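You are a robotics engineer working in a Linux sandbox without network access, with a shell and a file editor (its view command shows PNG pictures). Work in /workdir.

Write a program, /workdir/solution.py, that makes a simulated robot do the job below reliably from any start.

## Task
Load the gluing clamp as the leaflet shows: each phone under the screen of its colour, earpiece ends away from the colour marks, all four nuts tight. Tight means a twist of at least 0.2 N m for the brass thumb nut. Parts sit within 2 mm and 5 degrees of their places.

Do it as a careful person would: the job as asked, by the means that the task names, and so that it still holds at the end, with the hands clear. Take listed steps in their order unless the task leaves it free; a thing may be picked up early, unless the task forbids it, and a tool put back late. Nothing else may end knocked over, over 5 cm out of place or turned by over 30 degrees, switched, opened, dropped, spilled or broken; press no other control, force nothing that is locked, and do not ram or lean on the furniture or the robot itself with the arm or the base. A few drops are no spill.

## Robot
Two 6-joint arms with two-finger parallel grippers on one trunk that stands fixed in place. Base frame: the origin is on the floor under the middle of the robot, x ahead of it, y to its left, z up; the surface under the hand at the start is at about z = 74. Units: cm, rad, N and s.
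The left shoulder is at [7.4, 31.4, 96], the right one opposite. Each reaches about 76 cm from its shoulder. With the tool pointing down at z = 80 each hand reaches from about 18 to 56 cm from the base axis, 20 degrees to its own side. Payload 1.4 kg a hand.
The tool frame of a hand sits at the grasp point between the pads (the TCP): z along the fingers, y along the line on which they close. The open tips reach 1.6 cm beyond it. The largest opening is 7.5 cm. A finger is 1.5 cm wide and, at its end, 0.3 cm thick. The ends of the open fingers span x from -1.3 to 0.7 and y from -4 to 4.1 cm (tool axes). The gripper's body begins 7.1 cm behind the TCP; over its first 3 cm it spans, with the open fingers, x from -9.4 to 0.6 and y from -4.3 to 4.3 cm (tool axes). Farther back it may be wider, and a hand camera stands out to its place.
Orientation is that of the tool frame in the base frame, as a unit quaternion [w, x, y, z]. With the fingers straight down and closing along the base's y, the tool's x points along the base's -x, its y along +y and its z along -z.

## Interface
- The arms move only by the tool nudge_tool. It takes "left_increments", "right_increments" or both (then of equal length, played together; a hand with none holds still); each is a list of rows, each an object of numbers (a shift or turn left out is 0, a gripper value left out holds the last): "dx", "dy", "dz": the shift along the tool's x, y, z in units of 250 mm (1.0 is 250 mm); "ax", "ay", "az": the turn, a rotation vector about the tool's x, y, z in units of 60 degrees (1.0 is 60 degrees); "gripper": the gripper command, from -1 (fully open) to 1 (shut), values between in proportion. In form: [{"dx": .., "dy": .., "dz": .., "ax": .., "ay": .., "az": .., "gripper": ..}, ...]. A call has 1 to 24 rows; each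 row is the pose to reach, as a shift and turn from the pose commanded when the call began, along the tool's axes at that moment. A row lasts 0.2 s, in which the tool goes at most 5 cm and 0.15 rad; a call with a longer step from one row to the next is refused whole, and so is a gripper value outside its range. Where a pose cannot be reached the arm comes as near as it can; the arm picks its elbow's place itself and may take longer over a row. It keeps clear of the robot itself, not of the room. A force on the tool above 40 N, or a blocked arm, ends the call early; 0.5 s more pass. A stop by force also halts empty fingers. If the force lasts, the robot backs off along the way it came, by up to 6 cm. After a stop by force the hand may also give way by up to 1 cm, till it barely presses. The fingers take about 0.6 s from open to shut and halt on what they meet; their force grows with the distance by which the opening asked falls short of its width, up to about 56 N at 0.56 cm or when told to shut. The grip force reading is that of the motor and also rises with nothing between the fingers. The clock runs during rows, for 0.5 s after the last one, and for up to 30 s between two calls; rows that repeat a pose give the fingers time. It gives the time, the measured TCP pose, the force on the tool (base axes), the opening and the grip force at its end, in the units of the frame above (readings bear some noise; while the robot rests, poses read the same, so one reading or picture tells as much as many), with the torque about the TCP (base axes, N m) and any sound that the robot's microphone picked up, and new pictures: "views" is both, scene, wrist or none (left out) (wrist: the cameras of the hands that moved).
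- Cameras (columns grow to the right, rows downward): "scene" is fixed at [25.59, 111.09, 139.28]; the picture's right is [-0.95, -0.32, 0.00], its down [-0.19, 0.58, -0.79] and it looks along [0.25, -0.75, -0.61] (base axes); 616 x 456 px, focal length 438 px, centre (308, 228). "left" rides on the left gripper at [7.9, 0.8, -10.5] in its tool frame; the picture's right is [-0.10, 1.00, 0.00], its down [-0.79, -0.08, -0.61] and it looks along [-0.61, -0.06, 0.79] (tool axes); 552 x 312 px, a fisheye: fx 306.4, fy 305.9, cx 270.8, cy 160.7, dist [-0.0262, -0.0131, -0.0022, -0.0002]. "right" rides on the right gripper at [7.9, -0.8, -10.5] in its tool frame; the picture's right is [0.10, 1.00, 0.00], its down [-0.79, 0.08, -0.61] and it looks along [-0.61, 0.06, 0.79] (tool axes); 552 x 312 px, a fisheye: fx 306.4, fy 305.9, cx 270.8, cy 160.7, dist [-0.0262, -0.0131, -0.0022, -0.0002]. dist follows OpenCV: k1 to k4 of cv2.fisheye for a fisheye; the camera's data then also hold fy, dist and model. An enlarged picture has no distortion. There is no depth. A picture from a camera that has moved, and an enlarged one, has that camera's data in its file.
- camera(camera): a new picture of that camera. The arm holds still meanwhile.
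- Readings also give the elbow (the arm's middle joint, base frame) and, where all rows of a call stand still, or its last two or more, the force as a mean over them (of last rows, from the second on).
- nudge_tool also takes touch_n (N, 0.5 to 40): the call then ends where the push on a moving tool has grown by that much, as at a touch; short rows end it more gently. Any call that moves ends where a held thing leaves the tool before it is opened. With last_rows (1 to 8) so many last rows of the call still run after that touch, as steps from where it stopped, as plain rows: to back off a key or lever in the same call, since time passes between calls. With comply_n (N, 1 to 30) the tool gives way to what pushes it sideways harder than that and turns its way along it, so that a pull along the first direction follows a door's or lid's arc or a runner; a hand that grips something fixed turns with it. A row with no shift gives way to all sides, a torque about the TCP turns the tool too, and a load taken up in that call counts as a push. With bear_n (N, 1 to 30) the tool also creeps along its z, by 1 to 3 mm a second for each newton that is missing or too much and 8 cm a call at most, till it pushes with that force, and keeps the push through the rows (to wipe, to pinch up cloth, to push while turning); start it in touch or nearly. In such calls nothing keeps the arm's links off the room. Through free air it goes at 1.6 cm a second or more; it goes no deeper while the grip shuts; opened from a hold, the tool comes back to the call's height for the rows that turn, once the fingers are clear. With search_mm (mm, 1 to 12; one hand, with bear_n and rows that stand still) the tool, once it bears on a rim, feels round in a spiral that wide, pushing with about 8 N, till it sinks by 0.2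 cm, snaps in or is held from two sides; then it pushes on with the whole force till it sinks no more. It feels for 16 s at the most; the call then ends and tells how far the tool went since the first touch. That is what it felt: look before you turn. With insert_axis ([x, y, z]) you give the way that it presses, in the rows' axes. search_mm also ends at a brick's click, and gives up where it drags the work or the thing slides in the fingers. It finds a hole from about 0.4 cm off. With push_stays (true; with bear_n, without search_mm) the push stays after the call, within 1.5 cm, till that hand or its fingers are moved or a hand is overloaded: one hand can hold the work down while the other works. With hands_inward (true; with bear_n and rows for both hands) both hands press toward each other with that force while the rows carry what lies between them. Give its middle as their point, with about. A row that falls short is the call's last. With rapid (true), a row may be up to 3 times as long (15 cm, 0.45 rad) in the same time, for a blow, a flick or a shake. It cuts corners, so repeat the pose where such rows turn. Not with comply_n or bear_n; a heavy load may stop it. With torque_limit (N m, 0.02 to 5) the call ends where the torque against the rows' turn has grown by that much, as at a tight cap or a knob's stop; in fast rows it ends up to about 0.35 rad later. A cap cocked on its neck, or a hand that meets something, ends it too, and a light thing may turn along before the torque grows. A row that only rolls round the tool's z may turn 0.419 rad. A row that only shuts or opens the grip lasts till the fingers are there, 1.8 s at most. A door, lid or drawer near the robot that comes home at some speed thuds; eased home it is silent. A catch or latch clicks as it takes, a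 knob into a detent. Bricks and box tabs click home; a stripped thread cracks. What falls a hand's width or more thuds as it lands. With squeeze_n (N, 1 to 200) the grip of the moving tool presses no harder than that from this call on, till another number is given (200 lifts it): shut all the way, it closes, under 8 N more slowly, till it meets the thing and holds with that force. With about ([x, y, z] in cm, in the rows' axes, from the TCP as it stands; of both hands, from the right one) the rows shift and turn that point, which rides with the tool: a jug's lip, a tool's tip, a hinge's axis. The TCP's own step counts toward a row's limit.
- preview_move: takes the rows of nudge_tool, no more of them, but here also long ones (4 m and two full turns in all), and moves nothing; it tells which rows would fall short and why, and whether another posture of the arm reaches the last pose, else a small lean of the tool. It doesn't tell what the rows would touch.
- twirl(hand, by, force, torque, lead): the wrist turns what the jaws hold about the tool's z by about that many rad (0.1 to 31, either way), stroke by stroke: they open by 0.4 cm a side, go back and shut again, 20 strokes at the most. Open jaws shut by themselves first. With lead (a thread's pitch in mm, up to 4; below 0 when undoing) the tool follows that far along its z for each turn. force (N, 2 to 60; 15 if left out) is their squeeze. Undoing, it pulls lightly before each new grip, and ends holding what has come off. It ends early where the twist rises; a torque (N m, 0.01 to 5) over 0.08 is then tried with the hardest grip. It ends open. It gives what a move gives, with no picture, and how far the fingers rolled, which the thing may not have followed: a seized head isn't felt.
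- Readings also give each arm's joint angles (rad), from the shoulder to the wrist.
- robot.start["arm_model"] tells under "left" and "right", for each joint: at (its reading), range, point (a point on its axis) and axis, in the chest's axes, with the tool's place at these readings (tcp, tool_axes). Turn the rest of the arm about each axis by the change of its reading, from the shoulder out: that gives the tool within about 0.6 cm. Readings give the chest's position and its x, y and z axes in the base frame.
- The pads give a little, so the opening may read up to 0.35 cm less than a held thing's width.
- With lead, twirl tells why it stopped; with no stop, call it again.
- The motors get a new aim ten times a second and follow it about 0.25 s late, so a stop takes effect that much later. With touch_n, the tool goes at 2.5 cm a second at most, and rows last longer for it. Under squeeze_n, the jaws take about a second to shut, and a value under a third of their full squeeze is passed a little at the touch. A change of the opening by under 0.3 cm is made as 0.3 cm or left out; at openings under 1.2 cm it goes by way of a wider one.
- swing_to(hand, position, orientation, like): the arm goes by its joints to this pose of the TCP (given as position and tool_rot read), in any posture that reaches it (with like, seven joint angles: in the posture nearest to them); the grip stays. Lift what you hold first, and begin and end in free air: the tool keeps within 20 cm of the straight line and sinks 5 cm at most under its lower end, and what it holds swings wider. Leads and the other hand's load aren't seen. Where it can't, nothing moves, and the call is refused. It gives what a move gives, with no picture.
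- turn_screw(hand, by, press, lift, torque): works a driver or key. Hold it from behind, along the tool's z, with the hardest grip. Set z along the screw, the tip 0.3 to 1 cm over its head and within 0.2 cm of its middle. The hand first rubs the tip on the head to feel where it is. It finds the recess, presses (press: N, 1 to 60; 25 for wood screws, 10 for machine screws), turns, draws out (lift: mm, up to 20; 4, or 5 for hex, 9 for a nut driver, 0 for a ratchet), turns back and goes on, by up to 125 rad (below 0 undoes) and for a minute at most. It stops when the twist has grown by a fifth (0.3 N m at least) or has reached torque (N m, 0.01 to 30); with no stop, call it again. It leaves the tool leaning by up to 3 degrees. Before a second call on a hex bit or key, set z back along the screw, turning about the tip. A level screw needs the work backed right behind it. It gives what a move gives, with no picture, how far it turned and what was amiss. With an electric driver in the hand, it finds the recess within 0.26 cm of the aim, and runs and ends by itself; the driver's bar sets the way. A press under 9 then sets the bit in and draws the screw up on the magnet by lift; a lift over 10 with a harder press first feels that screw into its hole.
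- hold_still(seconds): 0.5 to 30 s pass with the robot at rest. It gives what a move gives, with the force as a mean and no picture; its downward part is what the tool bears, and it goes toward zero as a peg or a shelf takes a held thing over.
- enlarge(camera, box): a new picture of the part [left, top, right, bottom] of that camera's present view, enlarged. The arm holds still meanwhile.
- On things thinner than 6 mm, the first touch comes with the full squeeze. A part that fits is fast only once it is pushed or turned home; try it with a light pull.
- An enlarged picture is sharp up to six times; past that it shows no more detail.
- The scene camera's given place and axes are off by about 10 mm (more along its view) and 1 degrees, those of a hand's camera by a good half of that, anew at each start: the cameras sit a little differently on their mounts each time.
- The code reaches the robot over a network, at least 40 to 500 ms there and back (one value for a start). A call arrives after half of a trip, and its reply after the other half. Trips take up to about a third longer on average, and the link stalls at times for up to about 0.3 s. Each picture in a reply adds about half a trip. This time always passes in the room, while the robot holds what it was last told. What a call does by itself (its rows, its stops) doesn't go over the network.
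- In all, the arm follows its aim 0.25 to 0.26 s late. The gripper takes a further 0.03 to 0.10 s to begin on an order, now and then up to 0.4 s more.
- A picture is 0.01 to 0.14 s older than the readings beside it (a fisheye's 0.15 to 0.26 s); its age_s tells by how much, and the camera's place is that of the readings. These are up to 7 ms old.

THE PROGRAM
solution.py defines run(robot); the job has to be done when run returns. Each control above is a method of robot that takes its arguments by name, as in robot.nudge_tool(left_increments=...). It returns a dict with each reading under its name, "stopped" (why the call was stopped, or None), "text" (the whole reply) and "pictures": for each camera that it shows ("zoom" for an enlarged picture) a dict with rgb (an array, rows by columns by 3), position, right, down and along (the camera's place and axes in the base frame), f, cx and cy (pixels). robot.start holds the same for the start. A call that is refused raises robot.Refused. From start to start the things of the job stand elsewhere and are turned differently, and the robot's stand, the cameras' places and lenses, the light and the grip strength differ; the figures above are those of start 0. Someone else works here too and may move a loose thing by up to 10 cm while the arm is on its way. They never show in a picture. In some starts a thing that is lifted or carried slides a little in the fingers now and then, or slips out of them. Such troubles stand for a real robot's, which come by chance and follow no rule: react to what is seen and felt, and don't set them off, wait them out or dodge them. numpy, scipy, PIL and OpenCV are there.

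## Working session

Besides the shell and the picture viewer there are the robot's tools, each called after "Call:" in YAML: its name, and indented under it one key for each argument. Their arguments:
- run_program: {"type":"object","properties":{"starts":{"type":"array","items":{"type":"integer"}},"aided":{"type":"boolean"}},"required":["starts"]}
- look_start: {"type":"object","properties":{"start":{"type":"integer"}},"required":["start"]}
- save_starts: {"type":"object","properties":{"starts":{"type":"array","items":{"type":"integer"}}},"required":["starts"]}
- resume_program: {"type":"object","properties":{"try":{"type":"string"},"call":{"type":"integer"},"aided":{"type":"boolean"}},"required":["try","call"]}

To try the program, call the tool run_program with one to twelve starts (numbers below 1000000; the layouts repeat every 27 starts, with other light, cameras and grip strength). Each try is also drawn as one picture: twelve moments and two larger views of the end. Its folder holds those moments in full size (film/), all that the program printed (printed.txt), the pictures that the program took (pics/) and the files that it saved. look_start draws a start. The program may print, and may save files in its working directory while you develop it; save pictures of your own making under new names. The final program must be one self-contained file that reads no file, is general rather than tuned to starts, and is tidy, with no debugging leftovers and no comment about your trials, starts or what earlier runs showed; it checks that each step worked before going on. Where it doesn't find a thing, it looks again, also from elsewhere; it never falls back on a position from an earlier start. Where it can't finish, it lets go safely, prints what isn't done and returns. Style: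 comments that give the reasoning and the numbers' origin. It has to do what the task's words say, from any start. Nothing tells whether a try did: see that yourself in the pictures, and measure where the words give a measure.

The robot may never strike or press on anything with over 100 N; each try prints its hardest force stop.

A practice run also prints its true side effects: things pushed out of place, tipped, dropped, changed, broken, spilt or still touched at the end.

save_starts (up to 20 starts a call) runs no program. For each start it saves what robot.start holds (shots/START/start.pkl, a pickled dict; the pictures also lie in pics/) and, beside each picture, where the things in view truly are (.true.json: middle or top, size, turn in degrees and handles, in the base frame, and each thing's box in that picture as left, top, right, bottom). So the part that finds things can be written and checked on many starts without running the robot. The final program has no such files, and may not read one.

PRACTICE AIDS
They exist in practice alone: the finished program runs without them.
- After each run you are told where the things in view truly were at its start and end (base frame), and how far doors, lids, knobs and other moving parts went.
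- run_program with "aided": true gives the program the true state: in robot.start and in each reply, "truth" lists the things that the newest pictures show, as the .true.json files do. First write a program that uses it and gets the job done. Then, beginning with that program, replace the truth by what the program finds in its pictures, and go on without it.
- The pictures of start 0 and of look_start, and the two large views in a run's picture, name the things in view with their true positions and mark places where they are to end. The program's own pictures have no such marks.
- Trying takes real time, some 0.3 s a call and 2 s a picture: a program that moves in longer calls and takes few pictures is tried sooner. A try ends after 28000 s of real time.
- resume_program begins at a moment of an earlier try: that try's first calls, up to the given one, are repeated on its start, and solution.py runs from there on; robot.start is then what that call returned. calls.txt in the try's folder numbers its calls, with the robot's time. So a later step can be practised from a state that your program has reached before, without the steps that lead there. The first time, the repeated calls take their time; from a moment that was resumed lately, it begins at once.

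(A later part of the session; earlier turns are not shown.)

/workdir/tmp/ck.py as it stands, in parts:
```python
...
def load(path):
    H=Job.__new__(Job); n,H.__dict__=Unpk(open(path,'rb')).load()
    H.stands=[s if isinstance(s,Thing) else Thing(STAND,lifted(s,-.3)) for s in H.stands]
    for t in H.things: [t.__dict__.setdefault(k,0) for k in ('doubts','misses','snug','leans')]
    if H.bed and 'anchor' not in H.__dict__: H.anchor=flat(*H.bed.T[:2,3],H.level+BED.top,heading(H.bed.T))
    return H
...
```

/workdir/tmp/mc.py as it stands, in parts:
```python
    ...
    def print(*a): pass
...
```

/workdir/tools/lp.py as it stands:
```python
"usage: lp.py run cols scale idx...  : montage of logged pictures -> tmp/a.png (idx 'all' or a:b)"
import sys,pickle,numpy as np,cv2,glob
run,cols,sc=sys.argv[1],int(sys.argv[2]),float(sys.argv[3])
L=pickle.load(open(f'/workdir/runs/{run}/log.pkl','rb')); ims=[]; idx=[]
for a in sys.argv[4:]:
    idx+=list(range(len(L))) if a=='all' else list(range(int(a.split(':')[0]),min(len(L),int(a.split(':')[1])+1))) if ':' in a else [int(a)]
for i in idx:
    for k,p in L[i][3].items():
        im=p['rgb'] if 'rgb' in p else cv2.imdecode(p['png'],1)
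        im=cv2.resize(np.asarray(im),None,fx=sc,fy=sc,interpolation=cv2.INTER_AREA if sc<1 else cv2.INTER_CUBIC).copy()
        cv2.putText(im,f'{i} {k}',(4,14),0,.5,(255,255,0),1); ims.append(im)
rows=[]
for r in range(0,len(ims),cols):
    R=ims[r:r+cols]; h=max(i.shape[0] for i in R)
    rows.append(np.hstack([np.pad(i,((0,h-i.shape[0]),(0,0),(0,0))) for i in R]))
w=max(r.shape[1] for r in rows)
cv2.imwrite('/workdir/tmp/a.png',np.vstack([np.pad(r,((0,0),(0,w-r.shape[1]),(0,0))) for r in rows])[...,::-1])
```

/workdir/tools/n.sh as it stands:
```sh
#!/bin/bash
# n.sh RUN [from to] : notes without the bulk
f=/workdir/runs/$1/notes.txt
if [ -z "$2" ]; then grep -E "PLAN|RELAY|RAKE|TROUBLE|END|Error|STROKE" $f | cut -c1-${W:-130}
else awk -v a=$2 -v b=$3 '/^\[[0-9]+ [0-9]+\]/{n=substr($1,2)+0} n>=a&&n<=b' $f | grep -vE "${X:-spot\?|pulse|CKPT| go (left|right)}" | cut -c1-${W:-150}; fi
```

Call:
run_program:
  starts: [50,52,41,46,49,43,45,120,26,48,59,63]

```text
start 50: the program ran to its end; ended at 3743 s after 1823 calls; force stops 0; side effects: none; picture: runs/031_start50/film.png
truly, at the start (base frame, cm): gluing clamp bed middle [56.7, 10.0, 77.6], turned -90.0 degrees; open white phone middle [36.2, 48.3, 74.8], turned 15.0 degrees; white replacement screen middle [42.1, -11.0, 75.4], turned -90.0 degrees; orange foam pad middle [59.0, 52.9, 74.8], turned -107.0 degrees; black platen middle [58.3, -11.0, 74.8], turned -90.0 degrees; open gold phone middle [38.3, 34.9, 74.8], turned 76.0 degrees; gold replacement screen middle [42.1, -29.0, 75.4], turned -90.0 degrees; orange foam pad middle [58.3, 40.0, 74.8], turned -90.0 degrees; black platen middle [56.3, -23.4, 74.8], turned -27.0 degrees; open blue phone middle [47.0, 52.6, 74.8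], turned 177.0 degrees; blue replacement screen middle [42.1, -20.0, 75.4], turned -90.0 degrees; orange foam pad middle [58.3, 31.0, 74.8], turned -90.0 degrees; black platen middle [58.7, -38.8, 74.6], turned 59.0 degrees; red clamp bar middle [44.5, 10.0, 74.9], turned -90.0 degrees; red clamp bar middle [39.9, 10.0, 74.9], turned -90.0 degrees; brass thumb nut middle [35.2, 20.5, 75.1], turned -90.0 degrees
truly, at the end (base frame, cm): gluing clamp bed middle [54.3, 10.6, 77.6], turned -81.0 degrees; open white phone middle [53.0, 18.9, 76.2], turned -81.0 degrees; orange foam pad middle [55.6, 2.3, 77.1], turned -81.0 degrees; black platen middle [53.0, 18.9, 77.9], turned -81.0 degrees; open gold phone middle [54.3, 10.6, 76.2], turned -81.0 degrees; gold replacement screen middle [54.3, 10.6, 76.6], turned -81.0 degrees; orange foam pad middle [54.2, 10.6, 77.1], turned -81.0 degrees; black platen middle [54.2, 10.5, 77.9], turned -81.0 degrees; open blue phone middle [55.6, 2.3, 76.2], turned -81.0 degrees; blue replacement screen middle [55.6, 2.3, 76.6], turned -81.0 degrees; orange foam pad middle [53.0, 19.0, 77.1], turned -81.0 degrees; black platen middle [55.6, 2.2, 77.9], turned 99.0 degrees; red clamp bar middle [50.8, 10.0, 78.8], turned -81.0 degrees; red clamp bar middle [57.9, 11.2, 78.8], turned -81.0 degrees; brass thumb nut middle [59.9, -2.0, 80.0], turned 42.0 degrees; brass thumb nut middle [48.7, 23.2, 80.0], turned -101.0 degrees
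Trying again: the white phone was not where it had been seen
Trying again: the gold phone was not where it had been seen
The clamp is loaded and all four nuts are tight.

start 52: the program ran to its end; ended at 3458 s after 1938 calls; force stops 0; side effects: none; picture: runs/031_start52/film.png
truly, at the start (base frame, cm): gluing clamp bed middle [56.7, 10.0, 77.6], turned -90.0 degrees; open white phone middle [42.1, 40.0, 74.8], turned -90.0 degrees; white replacement screen middle [42.1, -11.0, 75.4], turned -90.0 degrees; orange foam pad middle [54.5, 54.2, 74.8], turned 0.0 degrees; black platen middle [58.3, -11.0, 74.8], turned -90.0 degrees; open gold phone middle [42.1, 31.0, 74.8], turned -90.0 degrees; gold replacement screen middle [42.1, -29.0, 75.4], turned -90.0 degrees; orange foam pad middle [58.3, 40.0, 74.8], turned -90.0 degrees; black platen middle [60.9, -22.4, 74.8], turned -91.0 degrees; open blue phone middle [44.2, 53.6, 74.8], turned -38.0 degrees; blue replacement screen middle [42.1, -20.0, 75.4], turned -90.0 degrees; orange foam pad middle [58.3, 31.0, 74.8], turned -90.0 degrees; black platen middle [52.3, -34.0, 74.8], turned 156.0 degrees; red clamp bar middle [44.5, 10.0, 74.9], turned -90.0 degrees; red clamp bar middle [39.9, 10.0, 74.9], turned -90.0 degrees; brass thumb nut middle [32.3, 40.7, 74.9], turned -102.0 degrees
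truly, at the end (base frame, cm): gluing clamp bed middle [56.7, 10.0, 77.6], turned -90.0 degrees; open white phone middle [56.7, 18.4, 76.2], turned -90.0 degrees; white replacement screen middle [56.7, 18.4, 76.6], turned -90.0 degrees; orange foam pad middle [56.8, 1.7, 77.1], turned -90.0 degrees; black platen middle [56.8, 18.3, 77.9], turned -90.0 degrees; open gold phone middle [56.7, 10.0, 76.2], turned -90.0 degrees; gold replacement screen middle [56.8, 9.9, 76.6], turned -90.0 degrees; orange foam pad middle [56.8, 10.0, 77.1], turned -90.0 degrees; black platen middle [56.8, 10.0, 77.9], turned -90.0 degrees; open blue phone middle [56.7, 1.6, 76.2], turned -90.0 degrees; blue replacement screen middle [56.7, 1.6, 76.6], turned -90.0 degrees; orange foam pad middle [56.7, 18.4, 77.1], turned -90.0 degrees; black platen middle [56.8, 1.6, 77.9], turned 90.0 degrees; red clamp bar middle [53.1, 10.1, 78.8], turned -90.0 degrees; red clamp bar middle [60.3, 10.0, 78.8], turned -90.0 degrees; brass thumb nut middle [53.1, 23.3, 80.0], turned 130.0 degrees
The clamp is loaded and all four nuts are tight.

start 41: the program ran to its end; ended at 1337 s after 713 calls; force stops 0; side effects: none; picture: runs/031_start41/film.png
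truly, at the start (base frame, cm): gluing clamp bed middle [56.7, 15.0, 77.6], turned -90.0 degrees; open white phone middle [42.1, 45.0, 74.8], turned -90.0 degrees; white replacement screen middle [42.1, -6.0, 75.4], turned -90.0 degrees; orange foam pad middle [56.5, 57.9, 74.8], turned 16.0 degrees; black platen middle [58.3, -6.0, 74.8], turned -90.0 degrees; open gold phone middle [42.1, 36.0, 74.8], turned -90.0 degrees; gold replacement screen middle [42.1, -24.0, 75.4], turned -90.0 degrees; orange foam pad middle [61.8, 44.8, 74.8], turned -116.0 degrees; black platen middle [57.8, -17.8, 74.8], turned -156.0 degrees; open blue phone middle [45.0, 56.7, 74.8], turned -8.0 degrees; blue replacement screen middle [42.1, -15.0, 75.4], turned -90.0 degrees; orange foam pad middle [58.3, 36.0, 74.8], turned -90.0 degrees; black platen middle [56.8, -32.6, 74.7], turned -53.0 degrees; red clamp bar middle [44.5, 15.0, 74.9], turned -90.0 degrees; red clamp bar middle [39.9, 15.0, 74.9], turned -90.0 degrees; brass thumb nut middle [34.3, 28.2, 75.1], turned 1.0 degrees
truly, at the end (base frame, cm): gluing clamp bed middle [56.7, 15.0, 77.6], turned -90.0 degrees; open white phone middle [56.7, 23.4, 76.2], turned -90.0 degrees; white replacement screen middle [56.7, 23.3, 76.6], turned -90.0 degrees; orange foam pad middle [56.5, 57.9, 74.8], turned 16.0 degrees; black platen middle [58.3, -6.0, 74.8], turned -90.0 degrees; open gold phone middle [56.7, 15.0, 76.2], turned -90.0 degrees; gold replacement screen middle [42.3, -9.0, 75.1], turned -90.0 degrees; orange foam pad middle [61.8, 44.8, 74.8], turned -116.0 degrees; black platen middle [57.8, -17.8, 74.8], turned -156.0 degrees; open blue phone middle [56.7, 6.6, 76.2], turned -90.0 degrees; blue replacement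 screen middle [56.7, 6.5, 76.6], turned -90.0 degrees; orange foam pad middle [58.3, 36.0, 74.8], turned -90.0 degrees; black platen middle [56.8, -32.6, 74.7], turned -53.0 degrees; red clamp bar middle [44.5, 15.0, 74.9], turned -90.0 degrees; red clamp bar middle [39.9, 15.0, 74.9], turned -90.0 degrees; brass thumb nut middle [34.3, 28.2, 75.1], turned 1.0 degrees
Trying again: the gold phone does not land in its place
Trying again: the fingers missed the gold screen
Trying again: the gold screen was not where it had been seen
Trying again: the fingers did not get down beside the gold screen
Trying again: the right arm stopped: stopped in row 3 (right hand): the held thing left the tool; the commanded pose is now the measured one
Trying again: the fingers did not get down beside the gold screen
Trying again: the fingers did not get down beside the gold screen
Trying again: the fingers did not get down beside the gold screen
Trying again: the right arm stopped: stopped in row 4 (right hand): the held thing left the tool; the commanded pose is now the measured one
Trying again: the right arm stopped: stopped in row 4 (right hand): the held thing left the tool; the commanded pose is now the measured one
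Trying again: the left arm stopped: ["row 1 (row 1: the arm can't take that pose from this posture; short by 2.0 cm and 0.105 rad)"]
Not done: the fingers did not get down beside the gold screen. Not in place: gold screen, pad, pad, pad, platen, platen, platen, bar, bar, nut, nut, nut, nut; the nuts are not all tight.

start 46: the program ran to its end; ended at 2807 s after 1652 calls; force stops 0; side effects: none; picture: runs/031_start46/film.png
truly, at the start (base frame, cm): gluing clamp bed middle [46.7, 10.0, 77.6], turned -90.0 degrees; open white phone middle [32.1, 40.0, 74.8], turned -90.0 degrees; white replacement screen middle [32.1, -11.0, 75.4], turned -90.0 degrees; orange foam pad middle [51.8, 54.4, 74.8], turned 177.0 degrees; black platen middle [48.3, -11.0, 74.8], turned -90.0 degrees; open gold phone middle [32.1, 31.0, 74.8], turned -90.0 degrees; gold replacement screen middle [32.1, -29.0, 75.4], turned -90.0 degrees; orange foam pad middle [48.3, 40.0, 74.8], turned -90.0 degrees; black platen middle [48.3, -20.0, 74.8], turned -90.0 degrees; open blue phone middle [40.2, 54.7, 74.8], turned -90.0 degrees; blue replacement screen middle [32.1, -20.0, 75.4], turned -90.0 degrees; orange foam pad middle [46.2, 32.7, 74.8], turned -93.0 degrees; black platen middle [50.6, -35.7, 74.8], turned 143.0 degrees; red clamp bar middle [34.5, 10.0, 74.9], turned -90.0 degrees; red clamp bar middle [29.9, 10.0, 74.9], turned -90.0 degrees; brass thumb nut middle [22.2, 28.9, 74.7], turned 109.0 degrees
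truly, at the end (base frame, cm): gluing clamp bed middle [46.7, 10.0, 77.6], turned -90.0 degrees; open white phone middle [46.7, 18.4, 76.2], turned -90.0 degrees; orange foam pad middle [46.7, 1.5, 77.1], turned 90.0 degrees; black platen middle [46.7, 18.4, 77.9], turned -90.0 degrees; open gold phone middle [46.7, 10.0, 76.2], turned -90.0 degrees; gold replacement screen middle [46.7, 10.0, 76.6], turned -90.0 degrees; orange foam pad middle [46.6, 18.4, 77.1], turned -90.0 degrees; black platen middle [46.8, 9.9, 77.9], turned -90.0 degrees; open blue phone middle [46.7, 1.6, 76.2], turned -90.0 degrees; blue replacement screen middle [46.7, 1.6, 76.6], turned -90.0 degrees; orange foam pad middle [46.7, 9.9, 77.1], turned -90.0 degrees; black platen middle [46.8, 1.6, 77.9], turned 90.0 degrees; red clamp bar middle [43.1, 10.0, 78.8], turned -90.0 degrees; red clamp bar middle [50.3, 10.0, 78.8], turned -90.0 degrees; brass thumb nut middle [50.3, 23.3, 80.0], turned -20.0 degrees; brass thumb nut middle [43.1, 23.3, 80.1], turned -21.0 degrees
Trying again: the left arm does not reach [49.40 22.30 83.00]
Trying again: the nut does not lie between the fingers as planned
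The clamp is loaded and all four nuts are tight.

start 49: the program ran to its end; ended at 3083 s after 1662 calls; force stops 0; side effects: none; picture: runs/031_start49/film.png
truly, at the start (base frame, cm): gluing clamp bed middle [56.7, 20.0, 77.6], turned -90.0 degrees; open white phone middle [42.1, 50.0, 74.8], turned -90.0 degrees; white replacement screen middle [42.1, -1.0, 75.4], turned -90.0 degrees; orange foam pad middle [62.0, 63.4, 74.8], turned 90.0 degrees; black platen middle [58.3, -1.0, 74.8], turned -90.0 degrees; open gold phone middle [42.1, 41.0, 74.8], turned -90.0 degrees; gold replacement screen middle [42.1, -19.0, 75.4], turned -90.0 degrees; orange foam pad middle [58.3, 50.0, 74.8], turned -90.0 degrees; black platen middle [58.3, -10.0, 74.8], turned -90.0 degrees; open blue phone middle [40.1, 65.3, 74.8], turned 157.0 degrees; blue replacement screen middle [42.1, -10.0, 75.4], turned -90.0 degrees; orange foam pad middle [58.3, 41.0, 74.8], turned -90.0 degrees; black platen middle [55.1, -22.8, 74.8], turned 80.0 degrees; red clamp bar middle [44.5, 20.0, 74.9], turned -90.0 degrees; red clamp bar middle [39.9, 20.0, 74.9], turned -90.0 degrees; brass thumb nut middle [35.6, 33.4, 75.1], turned -67.0 degrees
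truly, at the end (base frame, cm): gluing clamp bed middle [54.7, 20.4, 77.6], turned -82.0 degrees; open white phone middle [53.6, 28.7, 76.2], turned -82.0 degrees; white replacement screen middle [53.5, 28.7, 76.6], turned -82.0 degrees; orange foam pad middle [55.8, 12.1, 77.1], turned 98.0 degrees; black platen middle [53.5, 28.7, 77.9], turned -82.0 degrees; open gold phone middle [54.7, 20.4, 76.2], turned -82.0 degrees; gold replacement screen middle [54.7, 20.4, 76.6], turned -82.0 degrees; orange foam pad middle [54.7, 20.4, 77.1], turned -82.0 degrees; black platen middle [54.8, 20.4, 77.9], turned -82.0 degrees; open blue phone middle [55.9, 12.0, 76.2], turned -82.0 degrees; blue replacement screen middle [55.9, 12.0, 76.6], turned -82.0 degrees; orange foam pad middle [53.6, 28.8, 77.1], turned -82.0 degrees; black platen middle [55.9, 12.1, 77.9], turned 98.0 degrees; red clamp bar middle [51.2, 19.9, 78.8], turned -82.0 degrees; red clamp bar middle [58.2, 20.9, 78.8], turned -82.0 degrees; brass thumb nut middle [52.9, 6.7, 80.0], turned 85.0 degrees
Trying again: the left arm stopped: stopped in row 6 (left hand): the held thing left the tool; the commanded pose is now the measured one
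Trying again: the platen was not where it had been seen
The clamp is loaded and all four nuts are tight.

start 43: the program ran to its end; ended at 2704 s after 1500 calls; force stops 0; side effects: none; picture: runs/031_start43/film.png
truly, at the start (base frame, cm): gluing clamp bed middle [46.3, 20.4, 77.6], turned -90.0 degrees; open white phone middle [31.8, 50.4, 74.8], turned -90.0 degrees; white replacement screen middle [31.6, -0.6, 75.4], turned -90.0 degrees; orange foam pad middle [51.3, 60.4, 74.8], turned -78.0 degrees; black platen middle [47.8, -0.6, 74.8], turned -90.0 degrees; open gold phone middle [29.2, 42.1, 74.8], turned -102.0 degrees; gold replacement screen middle [31.5, -18.6, 75.4], turned -90.0 degrees; orange foam pad middle [48.0, 50.4, 74.8], turned -90.0 degrees; black platen middle [51.9, -10.4, 74.8], turned -62.0 degrees; open blue phone middle [31.1, 64.0, 74.8], turned -13.0 degrees; blue replacement screen middle [31.6, -9.6, 75.4], turned -90.0 degrees; orange foam pad middle [47.9, 41.4, 74.8], turned -90.0 degrees; black platen middle [42.6, -26.2, 74.7], turned 58.0 degrees; red clamp bar middle [34.1, 20.4, 74.9], turned -90.0 degrees; red clamp bar middle [29.5, 20.4, 74.9], turned -90.0 degrees; brass thumb nut middle [22.1, 29.7, 75.0], turned -156.0 degrees
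truly, at the end (base frame, cm): gluing clamp bed middle [46.2, 20.3, 77.6], turned -90.0 degrees; open white phone middle [46.2, 28.7, 76.2], turned -90.0 degrees; white replacement screen middle [46.2, 28.7, 76.6], turned -90.0 degrees; orange foam pad middle [46.2, 11.8, 77.1], turned -90.0 degrees; black platen middle [46.2, 28.7, 77.9], turned -90.0 degrees; open gold phone middle [46.2, 20.3, 76.2], turned -90.0 degrees; gold replacement screen middle [46.2, 20.4, 76.6], turned -90.0 degrees; orange foam pad middle [46.3, 20.3, 77.1], turned -90.0 degrees; black platen middle [46.3, 20.3, 77.9], turned -90.0 degrees; open blue phone middle [46.2, 11.9, 76.2], turned -90.0 degrees; blue replacement screen middle [46.2, 11.9, 76.6], turned -90.0 degrees; orange foam pad middle [46.2, 28.7, 77.1], turned -90.0 degrees; black platen middle [46.2, 11.9, 77.9], turned 90.0 degrees; red clamp bar middle [42.7, 20.4, 78.8], turned -90.0 degrees; red clamp bar middle [49.9, 20.3, 78.8], turned -90.0 degrees; brass thumb nut middle [42.5, 7.0, 80.0], turned 136.0 degrees
Trying again: the left arm stopped: stopped in row 6 (left hand): the held thing left the tool; the commanded pose is now the measured one
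Trying again: the left arm stopped: stopped in row 6 (left hand): the held thing left the tool; the commanded pose is now the measured one
Trying again: the bar was not where it had been seen
Trying again: the nut does not lie between the fingers as planned
The clamp is loaded and all four nuts are tight.

start 45: the program ran to its end; ended at 3189 s after 1566 calls; force stops 0; side effects: none; picture: runs/031_start45/film.png
truly, at the start (base frame, cm): gluing clamp bed middle [56.7, 30.0, 77.6], turned -90.0 degrees; open white phone middle [42.1, 60.0, 74.8], turned -90.0 degrees; white replacement screen middle [42.1, 9.0, 75.4], turned -90.0 degrees; orange foam pad middle [57.2, 72.8, 74.8], turned -85.0 degrees; black platen middle [54.9, 8.6, 74.8], turned 98.0 degrees; open gold phone middle [36.3, 51.2, 74.8], turned 98.0 degrees; gold replacement screen middle [42.1, -9.0, 75.4], turned -90.0 degrees; orange foam pad middle [58.3, 60.0, 74.8], turned -90.0 degrees; black platen middle [58.3, 0.0, 74.8], turned -90.0 degrees; open blue phone middle [42.3, 74.8, 74.8], turned 37.0 degrees; blue replacement screen middle [42.1, 0.0, 75.4], turned -90.0 degrees; orange foam pad middle [58.3, 51.0, 74.8], turned -90.0 degrees; black platen middle [58.1, -13.7, 74.8], turned 16.0 degrees; red clamp bar middle [44.5, 30.0, 74.9], turned -90.0 degrees; red clamp bar middle [39.9, 30.0, 74.9], turned -90.0 degrees; brass thumb nut middle [33.4, 43.8, 75.1], turned 42.0 degrees
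truly, at the end (base frame, cm): gluing clamp bed middle [56.6, 30.0, 77.6], turned -90.0 degrees; open white phone middle [56.7, 38.4, 76.2], turned -90.0 degrees; white replacement screen middle [56.6, 38.4, 76.6], turned -90.0 degrees; orange foam pad middle [56.6, 21.6, 77.1], turned -90.0 degrees; black platen middle [56.7, 38.4, 77.9], turned 90.0 degrees; open gold phone middle [56.6, 30.0, 76.2], turned -90.0 degrees; gold replacement screen middle [56.6, 30.0, 76.6], turned -90.0 degrees; orange foam pad middle [56.5, 30.1, 77.1], turned -90.0 degrees; black platen middle [56.4, 30.0, 77.9], turned -89.0 degrees; open blue phone middle [56.6, 21.6, 76.2], turned -90.0 degrees; blue replacement screen middle [56.6, 21.5, 76.6], turned -90.0 degrees; orange foam pad middle [56.7, 38.4, 77.1], turned -90.0 degrees; black platen middle [56.6, 21.6, 77.9], turned 90.0 degrees; red clamp bar middle [53.1, 30.0, 78.8], turned -90.0 degrees; red clamp bar middle [60.2, 30.0, 78.8], turned 90.0 degrees; brass thumb nut middle [53.0, 43.3, 80.1], turned -6.0 degrees
The clamp is loaded and all four nuts are tight.

start 120: the program ran to its end; ended at 3170 s after 1846 calls; force stops 0; side effects: none; picture: runs/031_start120/film.png
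truly, at the start (base frame, cm): gluing clamp bed middle [61.7, 15.0, 77.6], turned -90.0 degrees; open white phone middle [47.1, 45.0, 74.8], turned -90.0 degrees; white replacement screen middle [47.1, -6.0, 75.4], turned -90.0 degrees; orange foam pad middle [65.8, 59.9, 74.8], turned -131.0 degrees; black platen middle [63.3, -6.0, 74.8], turned -90.0 degrees; open gold phone middle [47.1, 36.0, 74.8], turned -90.0 degrees; gold replacement screen middle [47.1, -24.0, 75.4], turned -90.0 degrees; orange foam pad middle [63.3, 45.0, 74.8], turned -90.0 degrees; black platen middle [66.1, -14.4, 74.8], turned 94.0 degrees; open blue phone middle [47.1, 58.2, 74.8], turned 4.0 degrees; blue replacement screen middle [47.1, -15.0, 75.4], turned -90.0 degrees; orange foam pad middle [63.3, 36.0, 74.8], turned -90.0 degrees; black platen middle [54.4, -31.9, 74.7], turned -75.0 degrees; red clamp bar middle [49.5, 15.0, 74.9], turned -90.0 degrees; red clamp bar middle [44.9, 15.0, 74.9], turned -90.0 degrees; brass thumb nut middle [38.2, 28.2, 75.1], turned -99.0 degrees
truly, at the end (base frame, cm): gluing clamp bed middle [58.3, 15.9, 77.6], turned -77.0 degrees; open white phone middle [56.4, 24.1, 76.2], turned -77.0 degrees; white replacement screen middle [56.4, 24.1, 76.6], turned -77.0 degrees; orange foam pad middle [60.2, 7.8, 77.1], turned -77.0 degrees; black platen middle [56.4, 24.0, 77.9], turned -77.0 degrees; open gold phone middle [58.3, 15.9, 76.2], turned -77.0 degrees; gold replacement screen middle [58.3, 15.9, 76.6], turned -77.0 degrees; orange foam pad middle [58.4, 15.9, 77.1], turned -77.0 degrees; black platen middle [58.3, 16.0, 77.9], turned 103.0 degrees; open blue phone middle [60.2, 7.8, 76.2], turned -77.0 degrees; blue replacement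 screen middle [60.2, 7.8, 76.6], turned -77.0 degrees; orange foam pad middle [56.4, 24.1, 77.1], turned -77.0 degrees; black platen middle [60.2, 7.8, 77.9], turned -77.0 degrees; red clamp bar middle [54.8, 15.2, 78.8], turned -77.0 degrees; red clamp bar middle [61.7, 16.7, 78.8], turned -77.0 degrees; brass thumb nut middle [64.8, 3.8, 80.0], turned 19.0 degrees
The clamp is loaded and all four nuts are tight.

start 26: the program ran to its end; ended at 3673 s after 2120 calls; force stops 0; side effects: none; picture: runs/031_start26/film.png
truly, at the start (base frame, cm): gluing clamp bed middle [61.7, 20.0, 77.6], turned -90.0 degrees; open white phone middle [49.4, 50.5, 74.8], turned -105.0 degrees; white replacement screen middle [47.1, -1.0, 75.4], turned -90.0 degrees; orange foam pad middle [64.5, 65.3, 74.8], turned 88.0 degrees; black platen middle [57.5, -1.1, 74.8], turned 75.0 degrees; open gold phone middle [47.1, 41.0, 74.8], turned -90.0 degrees; gold replacement screen middle [47.1, -19.0, 75.4], turned -90.0 degrees; orange foam pad middle [66.8, 53.1, 74.8], turned -34.0 degrees; black platen middle [70.7, -8.3, 74.8], turned -178.0 degrees; open blue phone middle [44.3, 62.2, 74.8], turned 71.0 degrees; blue replacement screen middle [47.1, -10.0, 75.4], turned -90.0 degrees; orange foam pad middle [63.3, 41.0, 74.8], turned -90.0 degrees; black platen middle [55.3, -27.2, 74.6], turned 92.0 degrees; red clamp bar middle [49.5, 20.0, 74.9], turned -90.0 degrees; red clamp bar middle [44.9, 20.0, 74.9], turned -90.0 degrees; brass thumb nut middle [40.2, 23.3, 75.1], turned -178.0 degrees
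truly, at the end (base frame, cm): gluing clamp bed middle [58.3, 20.7, 77.6], turned -77.0 degrees; open white phone middle [56.5, 28.9, 76.2], turned -77.0 degrees; white replacement screen middle [56.5, 28.9, 76.6], turned -77.0 degrees; orange foam pad middle [60.2, 12.6, 77.1], turned 103.0 degrees; black platen middle [56.3, 29.0, 77.9], turned 103.0 degrees; open gold phone middle [58.3, 20.7, 76.2], turned -77.0 degrees; gold replacement screen middle [58.3, 20.7, 76.6], turned -77.0 degrees; orange foam pad middle [58.4, 20.8, 77.1], turned -77.0 degrees; black platen middle [60.3, 12.6, 77.9], turned 103.0 degrees; open blue phone middle [60.2, 12.5, 76.2], turned -77.0 degrees; blue replacement screen middle [60.3, 12.5, 76.6], turned -77.0 degrees; orange foam pad middle [56.4, 28.9, 77.1], turned -77.0 degrees; black platen middle [58.3, 20.7, 77.9], turned 103.0 degrees; red clamp bar middle [54.8, 20.0, 78.8], turned -77.0 degrees; red clamp bar middle [61.8, 21.6, 78.8], turned -77.0 degrees; brass thumb nut middle [51.8, 32.9, 80.0], turned -165.0 degrees
Trying again: the left arm stopped: stopped in row 12 (left hand): the held thing left the tool; the commanded pose is now the measured one
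Trying again: the left arm stopped: stopped in row 8 (left hand): the held thing left the tool; the commanded pose is now the measured one
Trying again: the left arm does not reach [62.40 29.30 78.00]
Trying again: the right arm stopped: stopped in row 6 (right hand): the held thing left the tool; the commanded pose is now the measured one
Trying again: the left arm stopped: stopped in row 12 (left hand): the held thing left the tool; the commanded pose is now the measured one
The clamp is loaded and all four nuts are tight.

start 48: the program ran to its end; ended at 3281 s after 1737 calls; force stops 0; side effects: none; picture: runs/031_start48/film.png
truly, at the start (base frame, cm): gluing clamp bed middle [51.7, 25.0, 77.6], turned -90.0 degrees; open white phone middle [37.1, 55.0, 74.8], turned -90.0 degrees; white replacement screen middle [37.1, 4.0, 75.4], turned -90.0 degrees; orange foam pad middle [53.8, 66.5, 74.8], turned -37.0 degrees; black platen middle [53.3, 4.0, 74.8], turned -90.0 degrees; open gold phone middle [37.1, 46.0, 74.8], turned -90.0 degrees; gold replacement screen middle [37.1, -14.0, 75.4], turned -90.0 degrees; orange foam pad middle [53.3, 55.0, 74.8], turned -90.0 degrees; black platen middle [53.3, -5.0, 74.8], turned -90.0 degrees; open blue phone middle [35.6, 67.4, 74.8], turned -155.0 degrees; blue replacement screen middle [37.1, -5.0, 75.4], turned -90.0 degrees; orange foam pad middle [53.3, 46.0, 74.8], turned -90.0 degrees; black platen middle [57.0, -22.0, 74.7], turned -118.0 degrees; red clamp bar middle [39.5, 25.0, 74.9], turned -90.0 degrees; red clamp bar middle [34.9, 25.0, 74.9], turned -90.0 degrees; brass thumb nut middle [29.6, 25.5, 75.1], turned -125.0 degrees
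truly, at the end (base frame, cm): gluing clamp bed middle [51.6, 25.0, 77.6], turned -90.0 degrees; open white phone middle [51.6, 33.4, 76.2], turned -90.0 degrees; white replacement screen middle [51.6, 33.4, 76.6], turned -90.0 degrees; orange foam pad middle [51.6, 25.0, 77.1], turned -90.0 degrees; black platen middle [51.7, 33.4, 77.9], turned -90.0 degrees; open gold phone middle [51.6, 25.0, 76.2], turned -90.0 degrees; gold replacement screen middle [51.6, 25.0, 76.6], turned -90.0 degrees; orange foam pad middle [51.7, 16.7, 77.1], turned -90.0 degrees; black platen middle [51.6, 25.0, 77.9], turned -90.0 degrees; open blue phone middle [51.6, 16.6, 76.2], turned -90.0 degrees; blue replacement screen middle [51.6, 16.6, 76.6], turned -90.0 degrees; orange foam pad middle [51.6, 33.4, 77.1], turned -90.0 degrees; black platen middle [51.6, 16.6, 77.9], turned -90.0 degrees; red clamp bar middle [48.1, 25.0, 78.8], turned -90.0 degrees; red clamp bar middle [55.3, 25.1, 78.8], turned 90.0 degrees; brass thumb nut middle [55.3, 38.3, 80.0], turned -135.0 degrees
Trying again: the left arm stopped: stopped in row 7 (left hand): the held thing left the tool; the commanded pose is now the measured one
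While laying it back: the pad has left the fingers
Trying again: the nut does not go onto its studs
Trying again: the nut does not lie between the fingers as planned
Trying again: the nut has tipped in the fingers
The clamp is loaded and all four nuts are tight.

start 59: the program ran to its end; ended at 3198 s after 1494 calls; force stops 0; side effects: none; picture: runs/031_start59/film.png
truly, at the start (base frame, cm): gluing clamp bed middle [46.7, 15.0, 77.6], turned -90.0 degrees; open white phone middle [32.1, 45.0, 74.8], turned -90.0 degrees; white replacement screen middle [32.1, -6.0, 75.4], turned -90.0 degrees; orange foam pad middle [48.5, 59.5, 74.8], turned 45.0 degrees; black platen middle [48.3, -6.0, 74.8], turned -90.0 degrees; open gold phone middle [32.1, 36.0, 74.8], turned -90.0 degrees; gold replacement screen middle [32.1, -24.0, 75.4], turned -90.0 degrees; orange foam pad middle [48.3, 45.0, 74.8], turned -90.0 degrees; black platen middle [53.4, -19.2, 74.8], turned 84.0 degrees; open blue phone middle [26.3, 56.9, 74.8], turned 45.0 degrees; blue replacement screen middle [32.1, -15.0, 75.4], turned -90.0 degrees; orange foam pad middle [48.3, 36.0, 74.8], turned -90.0 degrees; black platen middle [48.2, -31.6, 74.7], turned -135.0 degrees; red clamp bar middle [34.5, 15.0, 74.9], turned -90.0 degrees; red clamp bar middle [29.9, 15.0, 74.9], turned -90.0 degrees; brass thumb nut middle [22.5, 35.0, 75.0], turned 142.0 degrees
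truly, at the end (base frame, cm): gluing clamp bed middle [46.6, 15.0, 77.6], turned -90.0 degrees; open white phone middle [46.6, 23.5, 76.2], turned -90.0 degrees; white replacement screen middle [46.7, 23.5, 76.6], turned -90.0 degrees; orange foam pad middle [46.7, 6.7, 77.1], turned 90.0 degrees; black platen middle [46.7, 23.5, 77.9], turned -90.0 degrees; open gold phone middle [46.6, 15.0, 76.2], turned -90.0 degrees; gold replacement screen middle [46.6, 15.0, 76.6], turned -90.0 degrees; orange foam pad middle [46.7, 15.0, 77.1], turned -90.0 degrees; black platen middle [46.7, 15.0, 77.9], turned 90.0 degrees; open blue phone middle [46.6, 6.7, 76.2], turned -90.0 degrees; blue replacement screen middle [46.6, 6.7, 76.6], turned -90.0 degrees; orange foam pad middle [46.7, 23.4, 77.1], turned -90.0 degrees; black platen middle [46.7, 6.6, 77.9], turned -90.0 degrees; red clamp bar middle [43.1, 15.1, 78.8], turned -90.0 degrees; red clamp bar middle [50.3, 15.1, 78.8], turned -90.0 degrees; brass thumb nut middle [43.0, 1.7, 80.0], turned 113.0 degrees
Trying again: the left arm stopped: stopped in row 19 (left hand): the held thing left the tool; the commanded pose is now the measured one
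The clamp is loaded and all four nuts are tight.

start 63: the program ran to its end; ended at 2865 s after 1533 calls; force stops 0; side effects: none; picture: runs/031_start63/film.png
truly, at the start (base frame, cm): gluing clamp bed middle [51.7, 30.0, 77.6], turned -90.0 degrees; open white phone middle [37.1, 60.0, 74.8], turned -90.0 degrees; white replacement screen middle [37.1, 9.0, 75.4], turned -90.0 degrees; orange foam pad middle [58.7, 72.4, 74.8], turned 40.0 degrees; black platen middle [53.3, 9.0, 74.8], turned -90.0 degrees; open gold phone middle [37.1, 51.0, 74.8], turned -90.0 degrees; gold replacement screen middle [37.1, -9.0, 75.4], turned -90.0 degrees; orange foam pad middle [53.3, 60.0, 74.8], turned -90.0 degrees; black platen middle [53.3, 0.0, 74.8], turned -90.0 degrees; open blue phone middle [37.1, 69.0, 74.8], turned -90.0 degrees; blue replacement screen middle [37.1, 0.0, 75.4], turned -90.0 degrees; orange foam pad middle [53.3, 51.0, 74.8], turned -90.0 degrees; black platen middle [53.6, -12.6, 74.8], turned -177.0 degrees; red clamp bar middle [39.5, 30.0, 74.9], turned -90.0 degrees; red clamp bar middle [34.9, 30.0, 74.9], turned -90.0 degrees; brass thumb nut middle [28.1, 12.6, 75.1], turned 18.0 degrees
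truly, at the end (base frame, cm): gluing clamp bed middle [51.6, 30.0, 77.6], turned -90.0 degrees; open white phone middle [51.6, 38.4, 76.2], turned -90.0 degrees; white replacement screen middle [51.6, 38.4, 76.6], turned -90.0 degrees; orange foam pad middle [51.6, 21.7, 77.1], turned 90.0 degrees; black platen middle [51.7, 38.5, 77.9], turned -90.0 degrees; open gold phone middle [51.6, 30.0, 76.2], turned -90.0 degrees; gold replacement screen middle [51.6, 30.0, 76.6], turned -90.0 degrees; orange foam pad middle [51.6, 30.1, 77.1], turned -90.0 degrees; black platen middle [51.6, 30.1, 77.9], turned -90.0 degrees; open blue phone middle [51.6, 21.6, 76.2], turned -90.0 degrees; blue replacement screen middle [51.6, 21.7, 76.6], turned -90.0 degrees; orange foam pad middle [51.6, 38.5, 77.1], turned -90.0 degrees; black platen middle [51.6, 21.7, 77.9], turned 90.0 degrees; red clamp bar middle [48.1, 30.0, 78.8], turned -90.0 degrees; red clamp bar middle [55.2, 30.0, 78.8], turned 90.0 degrees; brass thumb nut middle [55.2, 16.7, 80.0], turned 94.0 degrees
The clamp is loaded and all four nuts are tight.
```

```bash
cd /workdir; W=150 tools/n.sh 031_start41; ls runs/031_start41 | grep -v ck_ ; for r in 45 26; do echo == $r; grep -E "CHECK (pad|platen)|INSPECT (pad|platen)" runs/031_start$r/notes.txt | cut -c1-110; done
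```

```text
[61 180] PLAN white phone [41.52 45.37 74.49] to [0.00 8.40 0.62] hold [-1.40  0.00  1.18] 8.00 roll 0.00
[95 245] PLAN gold phone [40.95 36.49 74.51] to [0.00 0.00 0.62] hold [-1.90  0.00  1.18] 8.00 roll 0.11
[291 572] TROUBLE the gold phone does not land in its place
[305 596] PLAN gold phone [41.14 36.37 74.92] to [0.00 0.00 0.62] hold [-0.15  0.00  1.15] 16.00 roll 0.19
[307 600] PLAN gold phone [38.57 41.56 74.79] to [0.00 0.00 0.62] hold [-0.15  0.00  1.15] 16.00 roll 0.19
[341 652] PLAN blue phone [43.96 57.21 74.74] to [ 0.00 -8.40  0.62] hold [-0.37  0.00  1.10] 23.00 roll 0.07
[384 718] PLAN white screen [41.50 -5.47 75.17] to [0.00 8.40 0.92] hold [-1.40  0.00  1.50] 8.00 roll 0.10
[429 781] PLAN blue screen [ 41.60 -14.39  75.22] to [ 0.00 -8.40  0.92] hold [-0.18  0.00  1.28] 34.00 roll 0.10
[466 839] RELAY right gold screen [ 41.67 -23.57  75.06] to [41.40 -5.67 75.22] 0.15 hold [-1.15  0.00  1.50] 0.00
[486 875] PLAN gold screen [41.47 -5.65 75.24] to [0.00 0.00 0.92] hold [-1.90  0.00  1.50] 8.00 roll 0.10
[499 906] TROUBLE the fingers missed the gold screen
[503 913] PLAN gold screen [41.73 -5.92 75.21] to [0.00 0.00 0.92] hold [-0.15  0.00  1.47] 16.00 roll 0.10
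[511 934] TROUBLE the gold screen was not where it had been seen
[516 947] PLAN gold screen [41.77 -9.39 74.84] to [0.00 0.00 0.92] hold [-1.54  0.00  1.35] 29.00 roll 0.10
[527 965] TROUBLE the fingers did not get down beside the gold screen
[531 974] RELAY right gold screen [41.54 -9.32 74.68] to [41.40 -5.67 75.22] -29.85 hold [-0.65  0.00  1.50] 0.00
[547 1005] TROUBLE the right arm stopped: stopped in row 3 (right hand): the held thing left the tool; the commanded pose is now the measured one
[557 1026] PLAN gold screen [41.69 -8.79 74.91] to [0.00 0.00 0.92] hold [-0.18  0.00  1.28] 34.00 roll 0.10
[577 1059] TROUBLE the fingers did not get down beside the gold screen
[581 1068] RELAY right gold screen [41.57 -8.92 74.65] to [41.40 -5.67 75.22] -29.85 hold [-2.90  0.00  1.50] 8.00
[599 1098] TROUBLE the fingers did not get down beside the gold screen
[604 1111] PLAN gold screen [41.36 -8.75 74.82] to [0.00 0.00 0.92] hold [-3.54  0.00  1.35] 29.00 roll 0.10
[622 1143] TROUBLE the fingers did not get down beside the gold screen
[626 1153] RELAY right gold screen [41.66 -8.94 74.90] to [41.40 -5.67 75.22] -29.85 hold [0.85 0.00 1.50] 0.00
[643 1183] TROUBLE the right arm stopped: stopped in row 4 (right hand): the held thing left the tool; the commanded pose is now the measured one
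[653 1204] RELAY right gold screen [41.71 -8.50 74.93] to [41.40 -5.67 75.22] -29.85 hold [0.35 0.00 1.47] 16.00
[669 1232] TROUBLE the right arm stopped: stopped in row 4 (right hand): the held thing left the tool; the commanded pose is now the measured one
[679 1253] PLAN gold screen [41.67 -8.43 74.93] to [0.00 0.00 0.92] hold [1.82 0.00 1.28] 34.00 roll 0.10
[687 1276] TROUBLE the left arm stopped: ["row 1 (row 1: the arm can't take that pose from this posture; short by 2.0 cm and 0.105 rad)"]
[692 1285] PLAN gold screen [41.50 -8.87 74.91] to [0.00 0.00 0.92] hold [-4.87  0.00  1.42] 23.00 roll 0.10
[709 1325] TROUBLE the fingers did not get down beside the gold screen
[713 1337] END real 2434 cpu 185
calls.txt
film
film.png
log.pkl
notes.txt
pics
printed.txt
seen.pkl
solution.py
== 45
[330 690] CHECK pad [ 0.08 -0.02  0.00  0.00 -0.08  0.03]
[360 742] CHECK pad [ 0.00  0.04  0.00  0.01 -0.09  0.12]
[413 855] CHECK pad [ 0.01 -0.03  0.01  0.06  0.17 -0.18]
[416 861] INSPECT pad 0.67 1.00 0.87 66 [-0.08  0.01  0.00  0.00  0.00  0.08]
[416 861] INSPECT pad 0.75 1.00 1.00 88 [-0.05 -0.03 -0.00 -0.00  0.03 -0.36]
[416 861] INSPECT pad 0.68 1.00 0.88 72 [ 0.02 -0.01 -0.00  0.00  0.01 -0.01]
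[447 911] CHECK platen [ 0.01  0.06 -0.01  0.02 -0.07  0.18]
[485 978] CHECK platen [-0.01 -0.01 -0.01  0.03  0.07  0.13]
[554 1122] CHECK platen [ 0.02 -0.00  0.09 -0.32 -2.02 -0.46]
[558 1127] CHECK platen [-0.02  0.03 -0.00  0.01  0.07 -0.14]
[560 1131] INSPECT platen 0.85 0.88 1.00 106 [-0.11 -0.01 -0.00  0.00 -0.01 -0.21]
[560 1131] INSPECT platen 0.57 0.66 0.84 54 [-0.11 -0.01  0.00  0.00  0.00 -0.35]
[560 1131] INSPECT platen 0.70 0.70 0.86 76 [-0.15  0.00 -0.00  0.01 -0.00  0.02]
[653 1317] INSPECT platen 0.95 0.47 0.54 60 [-0.07 -0.01 -0.00  0.00 -0.00 -0.07]
[653 1317] INSPECT platen 0.54 0.51 0.50 33 [-0.05 -0.02 -0.00 -0.00  0.00 -0.22]
[653 1317] INSPECT platen 0.70 0.48 0.50 43 [-0.02 -0.01 -0.00  0.00 -0.00  0.08]
[790 1583] INSPECT platen 0.80 0.49 0.55 52 [-0.09 -0.01 -0.00  0.00 -0.00 -0.17]
[790 1583] INSPECT platen 0.47 0.57 0.49 28 [-0.09 -0.03  0.00  0.00 -0.00 -0.08]
[790 1583] INSPECT platen 0.68 0.59 0.50 42 [-0.05 -0.01 -0.00  0.00 -0.00  0.16]
== 26
[559 939] CHECK pad [ 0.02 -0.01 -0.00 -0.00 -0.03 -0.21]
[604 1012] CHECK pad [ 0.09  0.03  0.00 -0.01 -0.07  0.17]
[659 1109] CHECK pad [ 0.03  0.02  0.00 -0.02  0.07 -0.03]
[662 1114] INSPECT pad 0.60 1.00 0.91 61 [-0.11  0.00 -0.00 -0.00  0.01 -0.11]
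[662 1114] INSPECT pad 0.95 0.99 1.00 112 [-0.04 -0.01 -0.00  0.00  0.01 -0.04]
[662 1114] INSPECT pad 0.99 1.00 0.83 99 [-0.02 -0.07 -0.00  0.01  0.00 -0.20]
[721 1190] CHECK platen [-0.04  0.05 -0.02  0.03  0.02 -0.01]
[806 1316] CHECK platen [-0.04 -0.02 -0.01  0.04  0.08 -0.04]
[897 1490] CHECK platen [ 0.06 -0.00 -0.01  0.01  0.02 -0.00]
[900 1495] INSPECT platen 0.98 0.72 1.00 122 [-0.02  0.00 -0.00  0.00  0.03 -0.08]
[900 1495] INSPECT platen 0.96 0.51 0.82 100 [ 0.00 -0.07 -0.00  0.01  0.02 -0.22]
[900 1495] INSPECT platen 0.72 0.67 0.89 75 [-0.01 -0.00 -0.00 -0.00  0.02 -0.06]
[1040 1714] INSPECT platen 0.69 0.37 0.54 42 [-0.14 -0.06 -0.00  0.00 -0.00  0.26]
[1040 1714] INSPECT platen 0.98 0.56 0.40 48 [-0.00 -0.06 -0.00  0.01 -0.00 -0.39]
[1040 1714] INSPECT platen 0.80 0.55 0.39 28 [ 0.01 -0.03  0.00  0.00  0.00  0.12]
[1066 1755] INSPECT platen 0.52 0.38 0.54 32 [-0.15 -0.02 -0.00  0.00 -0.00  0.05]
[1066 1755] INSPECT platen 0.98 0.57 0.42 47 [-0.01 -0.05 -0.00  0.01 -0.00 -0.21]
[1066 1755] INSPECT platen 0.88 0.67 0.39 29 [ 0.01 -0.03  0.00  0.00 -0.00  0.02]
[1254 2106] INSPECT platen 0.64 0.32 0.54 39 [-0.04 -0.02 -0.00  0.00 -0.00  0.41]
[1254 2106] INSPECT platen 1.00 0.57 0.36 46 [ 0.01 -0.06 -0.00  0.00 -0.01 -0.35]
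[1254 2106] INSPECT platen 0.98 0.59 0.44 42 [ 0.03 -0.02  0.00  0.00 -0.00 -0.58]
```

```bash
cd /workdir; X="spot\?|pulse|CKPT| go |hop" W=130 tools/n.sh 031_start41 476 548 | head -70; python3 tools/lp.py 031_start41 4 0.8 482 483 488 492 494 496 498 505 507 510 518 524 >/dev/null 2>&1; python3 - <<'E'
import pickle
L=pickle.load(open('/workdir/runs/031_start41/log.pkl','rb'))
print([(i,l[0][:3]) for i,l in enumerate(L) if l[3] and 476<i<600])
E
```

```text
[476 859] gripped 5.49 13.70 [-0.07  0.03 -0.24 -0.00  0.01  0.00]
[478 861]   held 0.97 0.93 313 [ 0.01  0.02  0.04 -0.00  0.00 -0.00] [0.01 0.00 0.01]
[478 861] carry at 77.52 77.52
[480 865]   held 0.91 0.91 291 [ 0.00 -0.00 -0.00  0.00 -0.00 -0.00] [0.01 0.00 0.01]
[482 871] lower 0.80 3.06 [-0.29 -0.17 -0.69 -0.01  0.02 -0.00] [-2.0, -1.4, 1.8]
[485 873]   spot gold screen 0.97 0.91 0.99 342 [ 0.03 -0.00  0.00  0.00 -0.01  0.00]
[485 873] set down [ 0.08  0.02  0.02  0.36 -0.20  0.01]
[486 875] direct cost 0.30
[486 875] PLAN gold screen [41.47 -5.65 75.24] to [0.00 0.00 0.92] hold [-1.90  0.00  1.50] 8.00 roll 0.10
[490 887]   spot gold screen 0.98 0.93 1.00 230 [ 0.14 -0.49 -0.09 -0.01  0.01 -0.01]
[492 891]   spot gold screen 0.93 0.92 0.98 262 [ 0.16  0.22 -0.02 -0.00 -0.00  0.01]
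[496 900] lower 1.07 3.27 [-0.36  0.32 -1.19  0.02  0.02 -0.00] [-3.8, 2.5, 0.9]
[497 900]   spot gold screen 0.97 0.91 1.00 291 [-0.04  0.01  0.07  0.00 -0.00  0.00]
[497 900] before grip 172.00 [ 0.05 -0.01 -0.03 -0.00  0.00 -0.00]
[499 906] gripped 0.00 17.90 [ 0.36 -0.21  0.57 -0.01 -0.01 -0.00]
[499 906] TROUBLE the fingers missed the gold screen
[503 913]   bed 0.87 499 [ 0.17  0.03 -0.10 -0.00  0.00 -0.00] [0.01 0.01 0.02] [-0.04  0.03 -0.11 -0.00  0.00  0.00]
[503 913] INSPECT white screen 0.94 0.94 0.93 193 [-0.01  0.01 -0.00 -0.00 -0.00  0.01]
[503 913] INSPECT gold phone 0.93 0.97 1.00 297 [-0.03 -0.03 -0.00  0.00  0.05 -0.14]
[503 913] INSPECT blue screen 0.59 0.98 0.81 128 [-0.04 -0.04 -0.00  0.01  0.01 -0.21]
[503 913] direct cost 0.87
[503 913] PLAN gold screen [41.73 -5.92 75.21] to [0.00 0.00 0.92] hold [-0.15  0.00  1.47] 16.00 roll 0.10
[509 930]   spot gold screen 0.96 0.94 0.64 179 [-0.28 -3.22 -0.73  0.13 -0.02 -0.02]
[511 934]   spot gold screen 0.99 0.84 0.84 216 [ 0.32 -0.26  0.34  0.07  0.01 -0.01]
[511 934] TROUBLE the gold screen was not where it had been seen
[516 947]   bed 0.88 515 [ 0.03 -0.31 -0.11 -0.00  0.01 -0.01] [0.01 0.01 0.02] [-0.14 -0.35 -0.12 -0.00  0.00 -0.01]
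[516 947] INSPECT white screen 0.86 0.94 0.95 175 [-0.01  0.01 -0.00 -0.00  0.00 -0.09]
[516 947] INSPECT gold phone 0.94 0.96 1.00 301 [-0.03 -0.03 -0.00  0.00  0.05 -0.15]
[516 947] INSPECT blue screen 0.60 0.99 0.80 127 [-0.03 -0.04 -0.00  0.02  0.01 -0.16]
[516 947] direct cost 3.35
[516 947] PLAN gold screen [41.77 -9.39 74.84] to [0.00 0.00 0.92] hold [-1.54  0.00  1.35] 29.00 roll 0.10
[518 954]   spot gold screen 0.96 0.91 1.00 224 [-0.34 -0.15  0.07 -0.01  0.02  0.00]
[518 954] room -0.04 -0.03 6.40
[520 958]   spot gold screen 0.97 0.91 1.00 291 [ 0.24  0.23 -0.05 -0.00 -0.00  0.00]
[522 962] lower 1.37 3.72 [-0.14 -0.02 -0.50  0.01  0.01 -0.00] [-3.9, 5.6, 4.2]
[523 962]   spot gold screen 0.97 0.91 1.00 292 [-0.12 -0.07 -0.06  0.00  0.00 -0.00]
[525 964]   spot gold screen 0.98 0.90 1.00 297 [ 0.03  0.03 -0.06  0.00 -0.00  0.00]
[527 965]   spot gold screen 0.97 0.91 1.00 293 [-0.04  0.02 -0.06  0.00  0.00 -0.00]
[527 965] before grip 151.00 [ 0.32 -0.47  1.10 -0.01 -0.01 -0.01]
[527 965] TROUBLE the fingers did not get down beside the gold screen
[531 974]   bed 0.90 508 [ 0.15  0.07 -0.11 -0.00  0.01 -0.00] [0.01 0.01 0.02] [ 0.12  0.39 -0.12 -0.00  0.00  0.01]
[531 974] INSPECT white screen 0.84 0.94 0.91 171 [-0.01  0.01 -0.00 -0.00  0.00 -0.11]
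[531 974] INSPECT gold phone 0.95 0.97 1.00 303 [-0.03 -0.03 -0.00  0.00  0.05 -0.15]
[531 974] INSPECT blue screen 0.57 0.98 0.84 124 [-0.04 -0.04 -0.00  0.01  0.02 -0.11]
[531 974] direct cost 4.57
[531 974] RELAY right gold screen [41.54 -9.32 74.68] to [41.40 -5.67 75.22] -29.85 hold [-0.65  0.00  1.50] 0.00
[534 990]   spot gold screen 1.00 0.93 0.99 233 [-0.18  0.34  0.06  0.01 -0.01  0.00]
[534 990] room -0.06 -0.10 6.40
[536 994]   spot gold screen 0.95 0.90 0.94 294 [-0.05 -0.04  0.03 -0.00 -0.00 -0.00]
[537 996] lower 0.97 3.34 [-0.42 -0.18 -0.88 -0.01  0.02  0.00] [-2.6, -1.4, 1.7]
[538 996]   spot gold screen 0.98 0.90 0.99 346 [-0.01 -0.02  0.02  0.00  0.00  0.00]
[540 998]   spot gold screen 0.97 0.90 0.99 346 [ 0.01 -0.02 -0.00 -0.00 -0.00 -0.00]
[542 999]   spot gold screen 0.96 0.90 0.99 343 [ 0.01 -0.04  0.00  0.00  0.00 -0.00]
[544 1001]   spot gold screen 0.97 0.89 0.99 345 [-0.03  0.04 -0.01 -0.00 -0.00  0.00]
[544 1001] before grip 180.00 [ 0.09  0.15  0.16  0.00 -0.00  0.00]
[546 1004] gripped 5.46 13.40 [ 0.20  0.12  0.25  0.00 -0.01 -0.00]
[547 1005] TROUBLE the right arm stopped: stopped in row 3 (right hand): the held thing left the tool; the commanded pose is now t
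[(478, 'enl'), (480, 'enl'), (485, 'enl'), (490, 'cam'), (492, 'enl'), (497, 'enl'), (503, 'cam'), (505, 'cam'), (509, 'cam'), (511, 'cam'), (516, 'cam'), (518, 'cam'), (520, 'enl'), (523, 'enl'), (525, 'enl'), (527, 'enl'), (531, 'cam'), (534, 'cam'), (536, 'enl'), (538, 'enl'), (540, 'enl'), (542, 'enl'), (544, 'enl'), (552, 'cam'), (554, 'cam'), (557, 'cam'), (559, 'cam'), (561, 'enl'), (571, 'enl'), (573, 'enl'), (575, 'enl'), (577, 'enl'), (581, 'cam'), (584, 'cam'), (586, 'enl'), (593, 'enl'), (595, 'enl'), (597, 'enl'), (599, 'enl')]
```

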